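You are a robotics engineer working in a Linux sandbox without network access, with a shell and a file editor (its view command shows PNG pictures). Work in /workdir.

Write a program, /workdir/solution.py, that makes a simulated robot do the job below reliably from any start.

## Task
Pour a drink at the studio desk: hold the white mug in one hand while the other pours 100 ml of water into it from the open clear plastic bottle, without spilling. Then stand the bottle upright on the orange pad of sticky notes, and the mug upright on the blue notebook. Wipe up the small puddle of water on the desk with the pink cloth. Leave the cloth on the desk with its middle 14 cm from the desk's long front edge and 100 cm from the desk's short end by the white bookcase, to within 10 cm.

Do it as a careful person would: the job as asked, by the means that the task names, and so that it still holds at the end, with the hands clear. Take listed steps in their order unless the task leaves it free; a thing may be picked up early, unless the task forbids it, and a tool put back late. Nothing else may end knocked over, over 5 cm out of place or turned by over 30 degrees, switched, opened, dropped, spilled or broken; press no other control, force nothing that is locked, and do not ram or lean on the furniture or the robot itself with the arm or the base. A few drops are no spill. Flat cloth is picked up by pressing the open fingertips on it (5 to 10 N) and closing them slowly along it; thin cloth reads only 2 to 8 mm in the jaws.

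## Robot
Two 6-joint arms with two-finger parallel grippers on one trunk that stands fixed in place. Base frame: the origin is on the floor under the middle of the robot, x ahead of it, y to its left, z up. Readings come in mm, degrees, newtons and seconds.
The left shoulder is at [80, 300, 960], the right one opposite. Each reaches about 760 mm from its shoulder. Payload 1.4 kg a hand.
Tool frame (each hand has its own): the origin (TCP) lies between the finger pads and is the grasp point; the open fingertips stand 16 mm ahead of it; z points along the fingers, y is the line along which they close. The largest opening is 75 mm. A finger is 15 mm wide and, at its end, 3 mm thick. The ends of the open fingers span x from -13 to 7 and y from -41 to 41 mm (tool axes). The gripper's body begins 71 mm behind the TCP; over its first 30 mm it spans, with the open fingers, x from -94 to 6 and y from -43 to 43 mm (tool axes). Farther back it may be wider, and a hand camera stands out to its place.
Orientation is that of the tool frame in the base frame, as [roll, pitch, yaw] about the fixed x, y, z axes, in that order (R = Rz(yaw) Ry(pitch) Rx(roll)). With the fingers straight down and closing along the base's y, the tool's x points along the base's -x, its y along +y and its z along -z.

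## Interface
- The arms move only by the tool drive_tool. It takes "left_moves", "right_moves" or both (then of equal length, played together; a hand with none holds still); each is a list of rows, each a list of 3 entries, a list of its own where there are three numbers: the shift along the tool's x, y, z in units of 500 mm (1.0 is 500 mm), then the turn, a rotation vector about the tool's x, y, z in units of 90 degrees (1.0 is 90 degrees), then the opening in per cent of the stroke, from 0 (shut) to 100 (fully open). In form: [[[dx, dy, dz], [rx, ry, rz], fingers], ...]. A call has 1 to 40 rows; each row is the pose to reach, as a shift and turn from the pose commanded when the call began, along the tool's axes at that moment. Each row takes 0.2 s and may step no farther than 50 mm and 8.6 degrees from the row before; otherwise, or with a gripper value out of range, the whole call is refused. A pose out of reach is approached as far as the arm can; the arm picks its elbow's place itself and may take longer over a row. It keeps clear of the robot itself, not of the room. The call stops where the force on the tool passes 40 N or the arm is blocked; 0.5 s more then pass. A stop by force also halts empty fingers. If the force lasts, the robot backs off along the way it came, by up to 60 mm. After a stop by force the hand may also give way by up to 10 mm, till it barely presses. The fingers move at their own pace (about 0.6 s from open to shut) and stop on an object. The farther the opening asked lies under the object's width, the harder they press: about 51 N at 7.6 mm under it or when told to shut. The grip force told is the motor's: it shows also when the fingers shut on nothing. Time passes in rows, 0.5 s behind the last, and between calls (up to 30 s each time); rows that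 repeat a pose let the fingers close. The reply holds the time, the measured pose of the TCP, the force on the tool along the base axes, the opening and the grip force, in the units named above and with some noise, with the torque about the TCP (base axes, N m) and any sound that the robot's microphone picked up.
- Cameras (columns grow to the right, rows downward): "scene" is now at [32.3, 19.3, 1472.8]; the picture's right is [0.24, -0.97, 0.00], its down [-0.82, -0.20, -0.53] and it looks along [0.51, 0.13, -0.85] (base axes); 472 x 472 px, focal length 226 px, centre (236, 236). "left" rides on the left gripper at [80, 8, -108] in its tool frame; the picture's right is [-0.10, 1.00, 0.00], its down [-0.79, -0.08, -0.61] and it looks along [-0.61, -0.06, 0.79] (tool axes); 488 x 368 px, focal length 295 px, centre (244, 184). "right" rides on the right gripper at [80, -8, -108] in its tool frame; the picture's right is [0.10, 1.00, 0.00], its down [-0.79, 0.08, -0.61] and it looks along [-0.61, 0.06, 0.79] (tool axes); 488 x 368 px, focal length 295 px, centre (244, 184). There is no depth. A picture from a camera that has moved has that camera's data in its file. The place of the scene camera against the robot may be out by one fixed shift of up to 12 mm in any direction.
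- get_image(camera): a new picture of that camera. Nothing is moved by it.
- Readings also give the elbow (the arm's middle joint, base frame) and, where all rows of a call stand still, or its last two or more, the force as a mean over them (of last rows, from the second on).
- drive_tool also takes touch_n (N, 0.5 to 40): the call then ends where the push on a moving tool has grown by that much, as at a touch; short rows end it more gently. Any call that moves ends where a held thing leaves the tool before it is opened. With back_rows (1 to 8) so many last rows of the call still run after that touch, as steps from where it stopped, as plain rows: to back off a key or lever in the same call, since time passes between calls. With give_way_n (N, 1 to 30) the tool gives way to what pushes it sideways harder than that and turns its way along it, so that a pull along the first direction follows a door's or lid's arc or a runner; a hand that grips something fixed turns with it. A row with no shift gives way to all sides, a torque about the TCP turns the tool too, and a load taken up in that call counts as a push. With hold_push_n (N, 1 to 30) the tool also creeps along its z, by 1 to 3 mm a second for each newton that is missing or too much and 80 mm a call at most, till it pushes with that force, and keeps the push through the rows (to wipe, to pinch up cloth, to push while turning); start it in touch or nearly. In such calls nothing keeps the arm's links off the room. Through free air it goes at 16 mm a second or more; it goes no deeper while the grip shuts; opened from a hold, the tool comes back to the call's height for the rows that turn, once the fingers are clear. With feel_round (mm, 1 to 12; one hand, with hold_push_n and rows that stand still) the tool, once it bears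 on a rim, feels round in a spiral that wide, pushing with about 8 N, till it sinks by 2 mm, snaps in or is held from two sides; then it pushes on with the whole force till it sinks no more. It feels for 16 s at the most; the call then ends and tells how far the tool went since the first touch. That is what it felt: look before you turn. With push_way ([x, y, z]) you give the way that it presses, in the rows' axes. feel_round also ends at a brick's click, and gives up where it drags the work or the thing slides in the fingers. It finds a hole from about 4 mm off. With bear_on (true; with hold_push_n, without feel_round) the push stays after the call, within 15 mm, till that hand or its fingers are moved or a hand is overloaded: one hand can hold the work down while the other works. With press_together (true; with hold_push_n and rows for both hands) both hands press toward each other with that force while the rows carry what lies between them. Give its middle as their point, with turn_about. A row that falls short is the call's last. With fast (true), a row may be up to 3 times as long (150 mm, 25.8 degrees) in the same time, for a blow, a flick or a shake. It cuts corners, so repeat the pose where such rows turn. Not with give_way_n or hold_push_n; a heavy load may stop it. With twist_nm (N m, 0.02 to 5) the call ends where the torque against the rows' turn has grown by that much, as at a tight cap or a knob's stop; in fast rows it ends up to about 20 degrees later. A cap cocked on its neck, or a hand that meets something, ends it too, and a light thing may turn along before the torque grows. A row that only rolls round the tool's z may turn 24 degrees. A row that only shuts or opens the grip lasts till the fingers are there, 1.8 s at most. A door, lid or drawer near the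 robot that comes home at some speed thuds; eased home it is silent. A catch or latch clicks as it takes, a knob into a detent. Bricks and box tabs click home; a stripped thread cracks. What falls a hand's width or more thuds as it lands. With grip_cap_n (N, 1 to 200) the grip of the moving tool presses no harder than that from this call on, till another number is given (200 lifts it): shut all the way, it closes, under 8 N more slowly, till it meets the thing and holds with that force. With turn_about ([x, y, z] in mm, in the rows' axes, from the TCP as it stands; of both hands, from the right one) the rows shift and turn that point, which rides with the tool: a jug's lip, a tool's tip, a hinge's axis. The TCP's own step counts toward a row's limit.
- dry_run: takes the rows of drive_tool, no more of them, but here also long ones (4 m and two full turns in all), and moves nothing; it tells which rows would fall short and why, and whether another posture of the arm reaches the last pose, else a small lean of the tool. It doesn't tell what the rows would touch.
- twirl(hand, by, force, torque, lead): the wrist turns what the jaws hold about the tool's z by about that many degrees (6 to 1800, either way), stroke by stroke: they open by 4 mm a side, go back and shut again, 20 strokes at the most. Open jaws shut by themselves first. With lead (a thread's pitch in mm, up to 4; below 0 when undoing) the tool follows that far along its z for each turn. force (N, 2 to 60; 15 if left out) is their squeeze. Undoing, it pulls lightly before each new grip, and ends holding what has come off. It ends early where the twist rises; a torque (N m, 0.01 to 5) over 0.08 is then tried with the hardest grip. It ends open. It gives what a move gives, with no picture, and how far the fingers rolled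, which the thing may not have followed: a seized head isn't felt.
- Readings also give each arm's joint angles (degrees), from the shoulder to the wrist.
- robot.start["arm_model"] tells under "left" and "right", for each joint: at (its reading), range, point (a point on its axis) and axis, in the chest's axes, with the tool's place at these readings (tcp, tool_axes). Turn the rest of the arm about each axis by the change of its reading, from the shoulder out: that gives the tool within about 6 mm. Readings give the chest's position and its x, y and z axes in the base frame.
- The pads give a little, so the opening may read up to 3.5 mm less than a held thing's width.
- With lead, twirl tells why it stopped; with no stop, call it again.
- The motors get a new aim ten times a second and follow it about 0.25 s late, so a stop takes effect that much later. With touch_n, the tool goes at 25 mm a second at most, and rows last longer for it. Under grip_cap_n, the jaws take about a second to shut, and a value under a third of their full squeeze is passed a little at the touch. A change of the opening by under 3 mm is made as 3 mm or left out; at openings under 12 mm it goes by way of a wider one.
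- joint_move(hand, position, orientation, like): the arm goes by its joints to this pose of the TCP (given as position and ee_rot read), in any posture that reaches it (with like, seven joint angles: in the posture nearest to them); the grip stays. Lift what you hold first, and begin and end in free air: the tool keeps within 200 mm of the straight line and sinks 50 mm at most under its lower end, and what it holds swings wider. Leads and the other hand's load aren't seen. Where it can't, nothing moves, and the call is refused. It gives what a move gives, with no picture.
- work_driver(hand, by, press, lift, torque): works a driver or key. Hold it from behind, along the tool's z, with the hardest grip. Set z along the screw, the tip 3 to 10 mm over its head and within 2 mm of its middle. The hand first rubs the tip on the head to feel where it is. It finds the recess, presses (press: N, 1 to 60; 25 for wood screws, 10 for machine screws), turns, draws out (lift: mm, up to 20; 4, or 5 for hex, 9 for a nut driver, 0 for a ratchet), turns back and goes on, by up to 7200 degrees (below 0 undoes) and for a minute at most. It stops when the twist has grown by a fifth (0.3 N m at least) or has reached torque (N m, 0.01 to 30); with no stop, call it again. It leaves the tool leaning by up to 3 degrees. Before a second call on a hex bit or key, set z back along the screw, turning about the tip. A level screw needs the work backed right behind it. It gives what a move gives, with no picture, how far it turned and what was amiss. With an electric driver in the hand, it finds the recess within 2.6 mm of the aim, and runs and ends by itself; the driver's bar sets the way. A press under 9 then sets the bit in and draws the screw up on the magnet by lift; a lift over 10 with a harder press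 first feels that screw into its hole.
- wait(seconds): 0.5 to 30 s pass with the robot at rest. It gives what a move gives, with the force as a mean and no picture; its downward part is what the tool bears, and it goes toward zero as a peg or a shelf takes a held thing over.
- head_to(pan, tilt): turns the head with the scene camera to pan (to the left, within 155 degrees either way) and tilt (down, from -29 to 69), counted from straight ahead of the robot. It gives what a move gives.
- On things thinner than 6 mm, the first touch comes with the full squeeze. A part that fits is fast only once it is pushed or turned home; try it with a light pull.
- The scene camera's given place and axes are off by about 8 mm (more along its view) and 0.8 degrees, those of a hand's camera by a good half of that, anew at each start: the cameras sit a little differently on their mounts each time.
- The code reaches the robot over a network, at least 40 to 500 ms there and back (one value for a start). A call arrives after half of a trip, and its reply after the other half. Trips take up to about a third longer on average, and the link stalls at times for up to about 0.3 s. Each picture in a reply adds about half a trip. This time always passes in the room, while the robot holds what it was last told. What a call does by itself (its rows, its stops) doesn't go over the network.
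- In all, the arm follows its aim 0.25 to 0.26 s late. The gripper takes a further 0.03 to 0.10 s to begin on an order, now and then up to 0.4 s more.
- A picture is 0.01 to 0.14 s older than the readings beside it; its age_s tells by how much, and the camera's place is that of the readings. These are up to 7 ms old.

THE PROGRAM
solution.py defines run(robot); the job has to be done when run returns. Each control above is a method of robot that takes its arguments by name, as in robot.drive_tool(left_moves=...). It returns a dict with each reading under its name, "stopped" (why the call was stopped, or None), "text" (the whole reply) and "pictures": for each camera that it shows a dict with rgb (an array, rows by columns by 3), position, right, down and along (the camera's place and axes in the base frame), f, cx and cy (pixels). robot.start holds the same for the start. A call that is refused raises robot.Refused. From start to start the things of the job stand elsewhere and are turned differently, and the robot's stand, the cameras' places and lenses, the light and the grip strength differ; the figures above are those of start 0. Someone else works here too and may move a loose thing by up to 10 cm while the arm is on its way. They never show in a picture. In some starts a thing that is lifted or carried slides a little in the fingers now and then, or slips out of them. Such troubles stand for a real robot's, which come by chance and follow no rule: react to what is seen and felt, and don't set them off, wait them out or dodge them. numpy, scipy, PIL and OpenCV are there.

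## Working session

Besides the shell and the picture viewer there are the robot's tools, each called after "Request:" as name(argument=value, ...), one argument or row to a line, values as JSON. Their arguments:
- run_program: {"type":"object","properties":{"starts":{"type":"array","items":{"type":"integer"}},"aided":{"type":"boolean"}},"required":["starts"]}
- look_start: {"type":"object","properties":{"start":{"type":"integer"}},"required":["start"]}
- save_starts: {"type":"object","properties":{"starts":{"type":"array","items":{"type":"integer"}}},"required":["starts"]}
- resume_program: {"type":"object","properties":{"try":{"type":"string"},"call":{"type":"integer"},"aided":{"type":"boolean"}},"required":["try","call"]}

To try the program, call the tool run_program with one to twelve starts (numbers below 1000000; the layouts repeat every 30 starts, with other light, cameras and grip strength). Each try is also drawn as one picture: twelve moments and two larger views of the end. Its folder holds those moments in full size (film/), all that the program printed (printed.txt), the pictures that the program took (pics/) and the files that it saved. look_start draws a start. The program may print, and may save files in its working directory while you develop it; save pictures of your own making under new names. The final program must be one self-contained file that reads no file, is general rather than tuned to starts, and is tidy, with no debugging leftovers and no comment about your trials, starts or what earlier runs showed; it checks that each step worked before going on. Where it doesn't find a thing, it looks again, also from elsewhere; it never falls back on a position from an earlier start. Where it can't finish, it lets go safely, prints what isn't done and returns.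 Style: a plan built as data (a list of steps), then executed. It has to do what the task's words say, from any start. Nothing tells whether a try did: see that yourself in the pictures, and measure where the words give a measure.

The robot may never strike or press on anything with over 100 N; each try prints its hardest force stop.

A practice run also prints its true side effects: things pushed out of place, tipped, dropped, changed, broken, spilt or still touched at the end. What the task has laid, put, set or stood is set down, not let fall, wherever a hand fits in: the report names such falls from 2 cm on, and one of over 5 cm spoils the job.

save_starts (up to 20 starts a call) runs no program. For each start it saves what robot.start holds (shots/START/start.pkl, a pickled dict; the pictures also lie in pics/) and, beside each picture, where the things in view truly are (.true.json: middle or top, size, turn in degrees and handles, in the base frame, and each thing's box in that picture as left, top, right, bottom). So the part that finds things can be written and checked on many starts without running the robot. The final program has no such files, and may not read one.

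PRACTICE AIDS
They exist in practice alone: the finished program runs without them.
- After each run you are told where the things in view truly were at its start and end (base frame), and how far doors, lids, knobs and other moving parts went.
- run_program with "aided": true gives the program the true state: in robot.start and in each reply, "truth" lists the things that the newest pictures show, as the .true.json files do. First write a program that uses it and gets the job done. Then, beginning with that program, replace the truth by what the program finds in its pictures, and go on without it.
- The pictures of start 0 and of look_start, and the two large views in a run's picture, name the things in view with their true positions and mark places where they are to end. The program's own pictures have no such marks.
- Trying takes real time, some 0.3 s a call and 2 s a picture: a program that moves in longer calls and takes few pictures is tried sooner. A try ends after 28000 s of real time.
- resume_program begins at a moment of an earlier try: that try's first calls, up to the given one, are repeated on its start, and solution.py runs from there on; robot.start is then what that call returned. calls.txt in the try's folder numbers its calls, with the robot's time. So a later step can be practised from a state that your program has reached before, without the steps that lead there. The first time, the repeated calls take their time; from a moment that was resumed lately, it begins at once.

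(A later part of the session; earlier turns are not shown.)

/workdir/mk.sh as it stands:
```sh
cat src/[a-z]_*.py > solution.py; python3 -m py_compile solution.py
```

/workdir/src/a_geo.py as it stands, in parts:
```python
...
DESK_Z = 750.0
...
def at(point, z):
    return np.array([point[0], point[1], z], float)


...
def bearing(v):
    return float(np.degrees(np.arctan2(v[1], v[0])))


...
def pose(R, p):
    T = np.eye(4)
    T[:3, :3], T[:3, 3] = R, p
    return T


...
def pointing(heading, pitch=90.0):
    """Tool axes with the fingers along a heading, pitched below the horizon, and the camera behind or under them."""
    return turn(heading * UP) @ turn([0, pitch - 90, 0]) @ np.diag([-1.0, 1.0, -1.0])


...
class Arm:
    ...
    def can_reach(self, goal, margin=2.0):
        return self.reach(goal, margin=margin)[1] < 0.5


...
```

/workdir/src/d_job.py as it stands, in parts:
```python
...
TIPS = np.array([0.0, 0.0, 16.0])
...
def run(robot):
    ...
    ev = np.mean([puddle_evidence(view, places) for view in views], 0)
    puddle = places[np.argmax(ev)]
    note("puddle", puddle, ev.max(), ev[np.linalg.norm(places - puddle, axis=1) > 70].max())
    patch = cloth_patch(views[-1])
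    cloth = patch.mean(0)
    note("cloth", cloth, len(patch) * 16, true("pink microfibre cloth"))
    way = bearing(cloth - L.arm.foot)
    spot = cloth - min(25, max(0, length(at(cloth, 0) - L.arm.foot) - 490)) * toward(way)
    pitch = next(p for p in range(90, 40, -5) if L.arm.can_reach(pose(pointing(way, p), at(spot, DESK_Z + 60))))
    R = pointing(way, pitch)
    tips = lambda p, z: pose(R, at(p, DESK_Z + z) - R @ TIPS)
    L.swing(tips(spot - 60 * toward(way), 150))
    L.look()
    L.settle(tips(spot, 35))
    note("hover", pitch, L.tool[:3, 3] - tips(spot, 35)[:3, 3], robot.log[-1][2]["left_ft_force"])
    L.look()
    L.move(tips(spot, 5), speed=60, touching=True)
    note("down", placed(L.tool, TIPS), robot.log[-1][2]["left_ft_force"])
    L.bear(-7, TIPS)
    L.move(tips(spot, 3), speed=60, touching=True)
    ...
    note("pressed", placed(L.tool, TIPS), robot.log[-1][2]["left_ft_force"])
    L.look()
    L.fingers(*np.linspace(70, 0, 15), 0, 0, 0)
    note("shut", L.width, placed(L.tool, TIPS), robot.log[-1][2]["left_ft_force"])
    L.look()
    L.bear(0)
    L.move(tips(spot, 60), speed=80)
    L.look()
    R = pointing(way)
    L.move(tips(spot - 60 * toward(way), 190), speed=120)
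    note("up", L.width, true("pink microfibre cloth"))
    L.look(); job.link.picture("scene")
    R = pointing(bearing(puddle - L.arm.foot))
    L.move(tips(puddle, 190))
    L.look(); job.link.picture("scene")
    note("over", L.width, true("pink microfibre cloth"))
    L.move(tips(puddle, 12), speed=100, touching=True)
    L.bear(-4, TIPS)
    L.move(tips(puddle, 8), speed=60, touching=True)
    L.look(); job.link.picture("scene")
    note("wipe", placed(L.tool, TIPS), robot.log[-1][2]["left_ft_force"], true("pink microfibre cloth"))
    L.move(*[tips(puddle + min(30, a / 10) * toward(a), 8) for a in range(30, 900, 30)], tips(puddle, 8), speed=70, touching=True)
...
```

View /workdir/v/m.png

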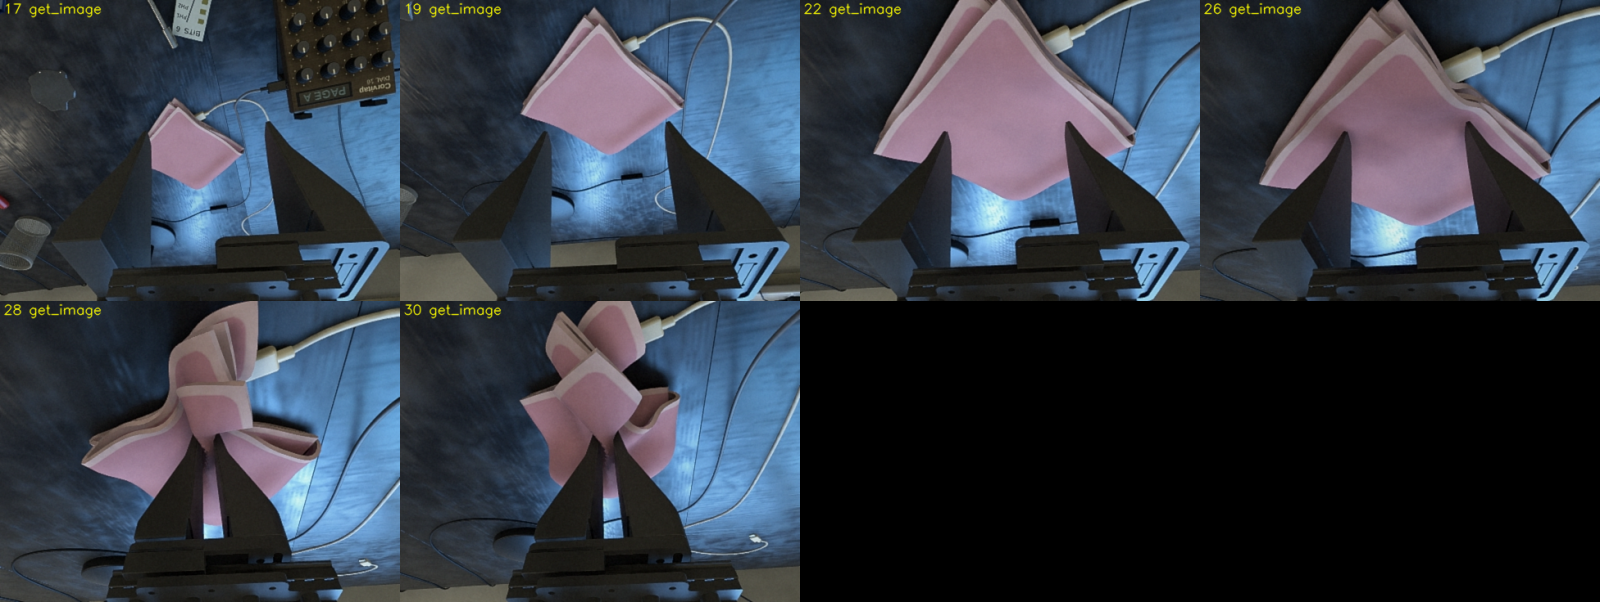

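```bash
cd /workdir; python3 - <<'E'
s=open('src/d_job.py').read()
s=s.replace('''    pitch = next(p for p in range(90, 40, -5) if L.arm.can_reach(pose(pointing(way, p), at(spot, DESK_Z + 60))))
    R = pointing(way, pitch)
    tips = lambda p, z: pose(R, at(p, DESK_Z + z) - R @ TIPS)
''','''    def tips(p, z):
        for pitch in range(90, 30, -5):
            R = pointing(way, pitch)
            if L.arm.can_reach(pose(R, at(p, DESK_Z + max(z, 60)) - R @ TIPS)): break
        return pose(R, at(p, DESK_Z + z) - R @ TIPS)
    pitch = 0
''')
s=s.replace("    R = pointing(way)\n","").replace("    R = pointing(bearing(puddle - L.arm.foot))\n","    way = bearing(puddle - L.arm.foot)\n")
open('src/d_job.py','w').write(s)
E
sh mk.sh
```

```text
(no output)
```

Request:
run_program(
  starts=[0],
  aided=true,
)

```text
start 0: the program ran to its end; ended at 73 s after 41 calls; force stops 0; side effects: microfibre cloth is still touched; microfibre cloth was laid on the spill, not wiped over it; picture: runs/008_start0/film.png
truly, at the start (base frame, mm): mug middle [552.0, 83.0, 797.0], turned -36.0 degrees; water bottle middle [556.0, -87.0, 856.0], turned -129.0 degrees; sticky notes middle [677.0, -265.0, 755.0], turned -46.0 degrees; blue notebook middle [321.0, 206.0, 758.0], turned 178.0 degrees; pink microfibre cloth middle [481.0, 629.0, 756.0], its own corners [[393.0, 558.0, 752.0], [403.0, 554.0, 754.0], [404.0, 554.0, 757.0], [399.0, 569.0, 763.0]], 28% lying open; desk side leaf top [750.0, -198.0, 750.0], turned -45.0 degrees; notebook cover middle [321.0, 206.0, 767.0], turned to -0.0 degrees (shut 0.0, open 178.0); ratchet screwdriver middle [259.0, 434.0, 768.0], turned -123.0 degrees; fourth encoder knob middle [243.0, 644.0, 870.0],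 turned to -0.0 degrees (shut -140.0, open 140.0); fifteenth encoder knob middle [177.0, 615.0, 828.0], turned to -0.0 degrees (shut -140.0, open 140.0); seventh encoder knob middle [209.0, 646.0, 856.0], turned to -0.0 degrees (shut -140.0, open 140.0); third encoder knob middle [225.0, 662.0, 870.0], turned to -0.0 degrees (shut -140.0, open 140.0); battery charger middle [735.0, 127.0, 765.0], turned -45.0 degrees; knob controller middle [199.0, 654.0, 832.0], turned -46.0 degrees; fourteenth encoder knob middle [159.0, 633.0, 828.0], turned to -0.0 degrees (shut -140.0, open 140.0); tenth encoder knob middle [175.0, 649.0, 842.0], turned to -0.0 degrees (shut -140.0, open 140.0)
truly, at the end (base frame, mm): mug middle [552.0, 83.0, 797.0], turned -36.0 degrees; water bottle middle [556.0, -87.0, 856.0], turned -129.0 degrees; sticky notes middle [677.0, -265.0, 755.0], turned -46.0 degrees; blue notebook middle [321.0, 206.0, 758.0], turned 178.0 degrees; pink microfibre cloth middle [510.0, 382.0, 764.0], its own corners [[406.0, 377.0, 765.0], [414.0, 363.0, 777.0], [416.0, 361.0, 784.0], [426.0, 376.0, 796.0]], 18% lying open; desk side leaf top [750.0, -198.0, 750.0], turned -45.0 degrees; notebook cover middle [321.0, 206.0, 767.0], turned to -0.0 degrees (shut 0.0, open 178.0); ratchet screwdriver middle [259.0, 434.0, 768.0], turned -123.0 degrees; marker pen middle [792.0, 297.0, 759.0], turned 43.0 degrees; controller plug middle [273.0, 632.0, 856.0], turned 44.0 degrees; controller cord middle [421.0, 715.0, 778.0]; battery charger middle [735.0, 127.0, 765.0], turned -45.0 degrees; battery charger plug middle [787.0, 179.0, 760.0], turned -45.0 degrees; controller stand middle [207.0, 656.0, 820.0], turned -45.0 degrees; knob controller middle [199.0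, 654.0, 832.0], turned -46.0 degrees; lid middle [693.0, 28.0, 756.0], turned -45.0 degrees
truly, parts that move: notebook cover turns from 0 (shut) to 178 (open) degrees: -0 at the start, -0 to -0 on the way, -0 at the end; fourth encoder knob turns from -140 (shut) to 140 (open) degrees: -0 at the start, -0 to -0 on the way, -0 at the end; fifteenth encoder knob turns from -140 (shut) to 140 (open) degrees: -0 at the start, -0 to -0 on the way, -0 at the end; seventh encoder knob turns from -140 (shut) to 140 (open) degrees: -0 at the start, -0 to -0 on the way, -0 at the end; third encoder knob turns from -140 (shut) to 140 (open) degrees: -0 at the start, -0 to -0 on the way, -0 at the end; fourteenth encoder knob turns from -140 (shut) to 140 (open) degrees: -0 at the start, -0 to -0 on the way, -0 at the end; tenth encoder knob turns from -140 (shut) to 140 (open) degrees: -0 at the start, -0 to -0 on the way, -0 at the end; second encoder knob turns from -140 (shut) to 140 (open) degrees: -0 at the start, -0 to -0 on the way, -0 at the end
11 fingers left [-4.4  4.6  6.6] 0.49
11 error [-0.1  0.  -0.  -1.3  0.6 -0.5 -5.9 -2.6 -2.2]
17 puddle [483.2 377.4 750. ] 0.63 0.24
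17 cloth [474.3 628.8 760. ] 21072 {'name': 'pink microfibre cloth', 'centre': [481.0, 629.0, 756.0], 'corners': [[564.0, 702.0, 754.0], [418.0, 717.0, 756.0], [393.0, 558.0, 752.0], [546.0, 545.0, 770.0]], 'top_z': 770.0, 'own_corners': [[393.0, 558.0, 752.0], [403.0, 554.0, 754.0], [404.0, 554.0, 757.0], [399.0, 569.0, 763.0]], 'lies_open': 0.28}
22 hover 0 [0.9 1.2 1.4] [-7.5, -4.8, 0.5]
24 down [456.8 613.8 757.6] [-2.0, -0.6, 1.6]
26 pressed [454.3 615.1 754.2] [-0.3, -1.5, 7.1]
28 shut 8.4 [455.1 615.5 754.2] [2.7, 2.9, 7.4]
32 up 8.1 {'name': 'pink microfibre cloth', 'centre': [425.0, 589.0, 917.0], 'corners': [[500.0, 646.0, 886.0], [434.0, 658.0, 906.0], [339.0, 531.0, 924.0], [371.0, 518.0, 933.0]], 'top_z': 959.0, 'own_corners': [[339.0, 531.0, 924.0], [358.0, 516.0, 939.0], [356.0, 517.0, 946.0], [357.0, 531.0, 957.0]], 'lies_open': 0.14}
37 over 8.1 {'name': 'pink microfibre cloth', 'centre': [504.0, 382.0, 921.0], 'corners': [[544.0, 440.0, 911.0], [401.0, 374.0, 928.0], [423.0, 345.0, 937.0], [595.0, 397.0, 888.0]], 'top_z': 964.0, 'own_corners': [[401.0, 374.0, 928.0], [410.0, 350.0, 941.0], [409.0, 352.0, 949.0], [416.0, 364.0, 960.0]], 'lies_open': 0.14}
Traceback (most recent call last):
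  File "solution.py", line 980, in run
    try: _run(TAP)
         ~~~~^^^^^
  File "solution.py", line 942, in run
    note("wipe", placed(L.tool, TIPS), robot.log[-1][2]["left_ft_force"], true("pink microfibre cloth"))
                                       ~~~~~~~~~~~~~~~~^^^^^^^^^^^^^^^^^
KeyError: 'left_ft_force'
```

```bash
cd /workdir; sed -i 's/robot.log\[-1\]\[2\]\["left_ft_force"\]/job.link.reply["left_ft_force"]/g; s/true("pink microfibre cloth")/true("pink microfibre cloth")["centre"]/g' src/d_job.py; sh mk.sh
```

```text
(no output)
```

Request:
run_program(
  starts=[0],
  aided=true,
)

```text
start 0: the program ran to its end; ended at 111 s after 55 calls; force stops 0; side effects: none; picture: runs/009_start0/film.png
truly, at the start (base frame, mm): mug middle [552.0, 83.0, 797.0], turned -36.0 degrees; water bottle middle [556.0, -87.0, 856.0], turned -129.0 degrees; sticky notes middle [677.0, -265.0, 755.0], turned -46.0 degrees; blue notebook middle [321.0, 206.0, 758.0], turned 178.0 degrees; pink microfibre cloth middle [481.0, 629.0, 756.0], its own corners [[393.0, 558.0, 752.0], [403.0, 554.0, 754.0], [404.0, 554.0, 757.0], [399.0, 569.0, 763.0]], 28% lying open; desk side leaf top [750.0, -198.0, 750.0], turned -45.0 degrees; notebook cover middle [321.0, 206.0, 767.0], turned to -0.0 degrees (shut 0.0, open 178.0); ratchet screwdriver middle [259.0, 434.0, 768.0], turned -123.0 degrees; fourth encoder knob middle [243.0, 644.0, 870.0], turned to -0.0 degrees (shut -140.0, open 140.0); fifteenth encoder knob middle [177.0, 615.0, 828.0], turned to -0.0 degrees (shut -140.0, open 140.0); seventh encoder knob middle [209.0, 646.0, 856.0], turned to -0.0 degrees (shut -140.0, open 140.0); third encoder knob middle [225.0, 662.0,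 870.0], turned to -0.0 degrees (shut -140.0, open 140.0); battery charger middle [735.0, 127.0, 765.0], turned -45.0 degrees; knob controller middle [199.0, 654.0, 832.0], turned -46.0 degrees; fourteenth encoder knob middle [159.0, 633.0, 828.0], turned to -0.0 degrees (shut -140.0, open 140.0); tenth encoder knob middle [175.0, 649.0, 842.0], turned to -0.0 degrees (shut -140.0, open 140.0)
truly, at the end (base frame, mm): mug middle [552.0, 83.0, 797.0], turned -36.0 degrees; water bottle middle [556.0, -87.0, 856.0], turned -129.0 degrees; sticky notes middle [677.0, -265.0, 755.0], turned -46.0 degrees; blue notebook middle [321.0, 206.0, 758.0], turned 178.0 degrees; pink microfibre cloth middle [600.0, 379.0, 768.0], its own corners [[499.0, 372.0, 751.0], [505.0, 359.0, 755.0], [505.0, 355.0, 758.0], [504.0, 372.0, 766.0]], 19% lying open; desk side leaf top [750.0, -198.0, 750.0], turned -45.0 degrees; ratchet screwdriver middle [259.0, 434.0, 768.0], turned -123.0 degrees; notebook cover middle [321.0, 206.0, 767.0], turned to -0.0 degrees (shut 0.0, open 178.0); bit case lid middle [255.0, 516.0, 763.0], turned to -0.0 degrees (shut 0.0, open 150.0); bit case middle [255.0, 516.0, 756.0], turned -72.0 degrees; spare lead plug middle [399.0, 615.0, 753.0], turned 64.0 degrees; controller cord middle [421.0, 715.0, 778.0]
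truly, parts that move: notebook cover turns from 0 (shut) to 178 (open) degrees: -0 at the start, -0 to -0 on the way, -0 at the end; fourth encoder knob turns from -140 (shut) to 140 (open) degrees: -0 at the start, -0 to -0 on the way, -0 at the end; fifteenth encoder knob turns from -140 (shut) to 140 (open) degrees: -0 at the start, -0 to -0 on the way, -0 at the end; seventh encoder knob turns from -140 (shut) to 140 (open) degrees: -0 at the start, -0 to -0 on the way, -0 at the end; third encoder knob turns from -140 (shut) to 140 (open) degrees: -0 at the start, -0 to -0 on the way, -0 at the end; fourteenth encoder knob turns from -140 (shut) to 140 (open) degrees: -0 at the start, -0 to -0 on the way, -0 at the end; tenth encoder knob turns from -140 (shut) to 140 (open) degrees: -0 at the start, -0 to -0 on the way, -0 at the end; second encoder knob turns from -140 (shut) to 140 (open) degrees: -0 at the start, -0 to -0 on the way, -0 at the end
11 fingers left [-4.4  4.6  6.7] 0.49
11 error [-0.3  0.1 -0.  -1.3  0.5 -1.  -5.6 -3.4 -2.3]
17 puddle [483.2 377.4 750. ] 0.6 0.24
17 cloth [474.3 627.7 760. ] 20976 [481.0, 629.0, 756.0]
22 hover 0 [-0.4 -0.2 -0.6] [-5.9, -3.7, -0.4]
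24 down [454.8 612.  757.2] [0.1, 0.1, 2.9]
26 pressed [454.  612.  753.4] [-4.2, -3.7, 9.4]
28 shut 8.4 [455.8 612.  753.8] [1.5, 1.1, 8.7]
32 up 8.4 [427.0, 587.0, 913.0]
37 over 8.1 [504.0, 382.0, 921.0]
41 wipe [485.6 378.5 762.1] [-1.5, 0.1, 6.1] [511.0, 387.0, 763.0]
43 wiped 8.1 [479.3 379.6 757.6] [-7.6, 0.3, 2.2]
```

```bash
cd /workdir; python3 dev/mont.py 9 left,scene 4 400 "range(33,70)"
```

```text
12
```

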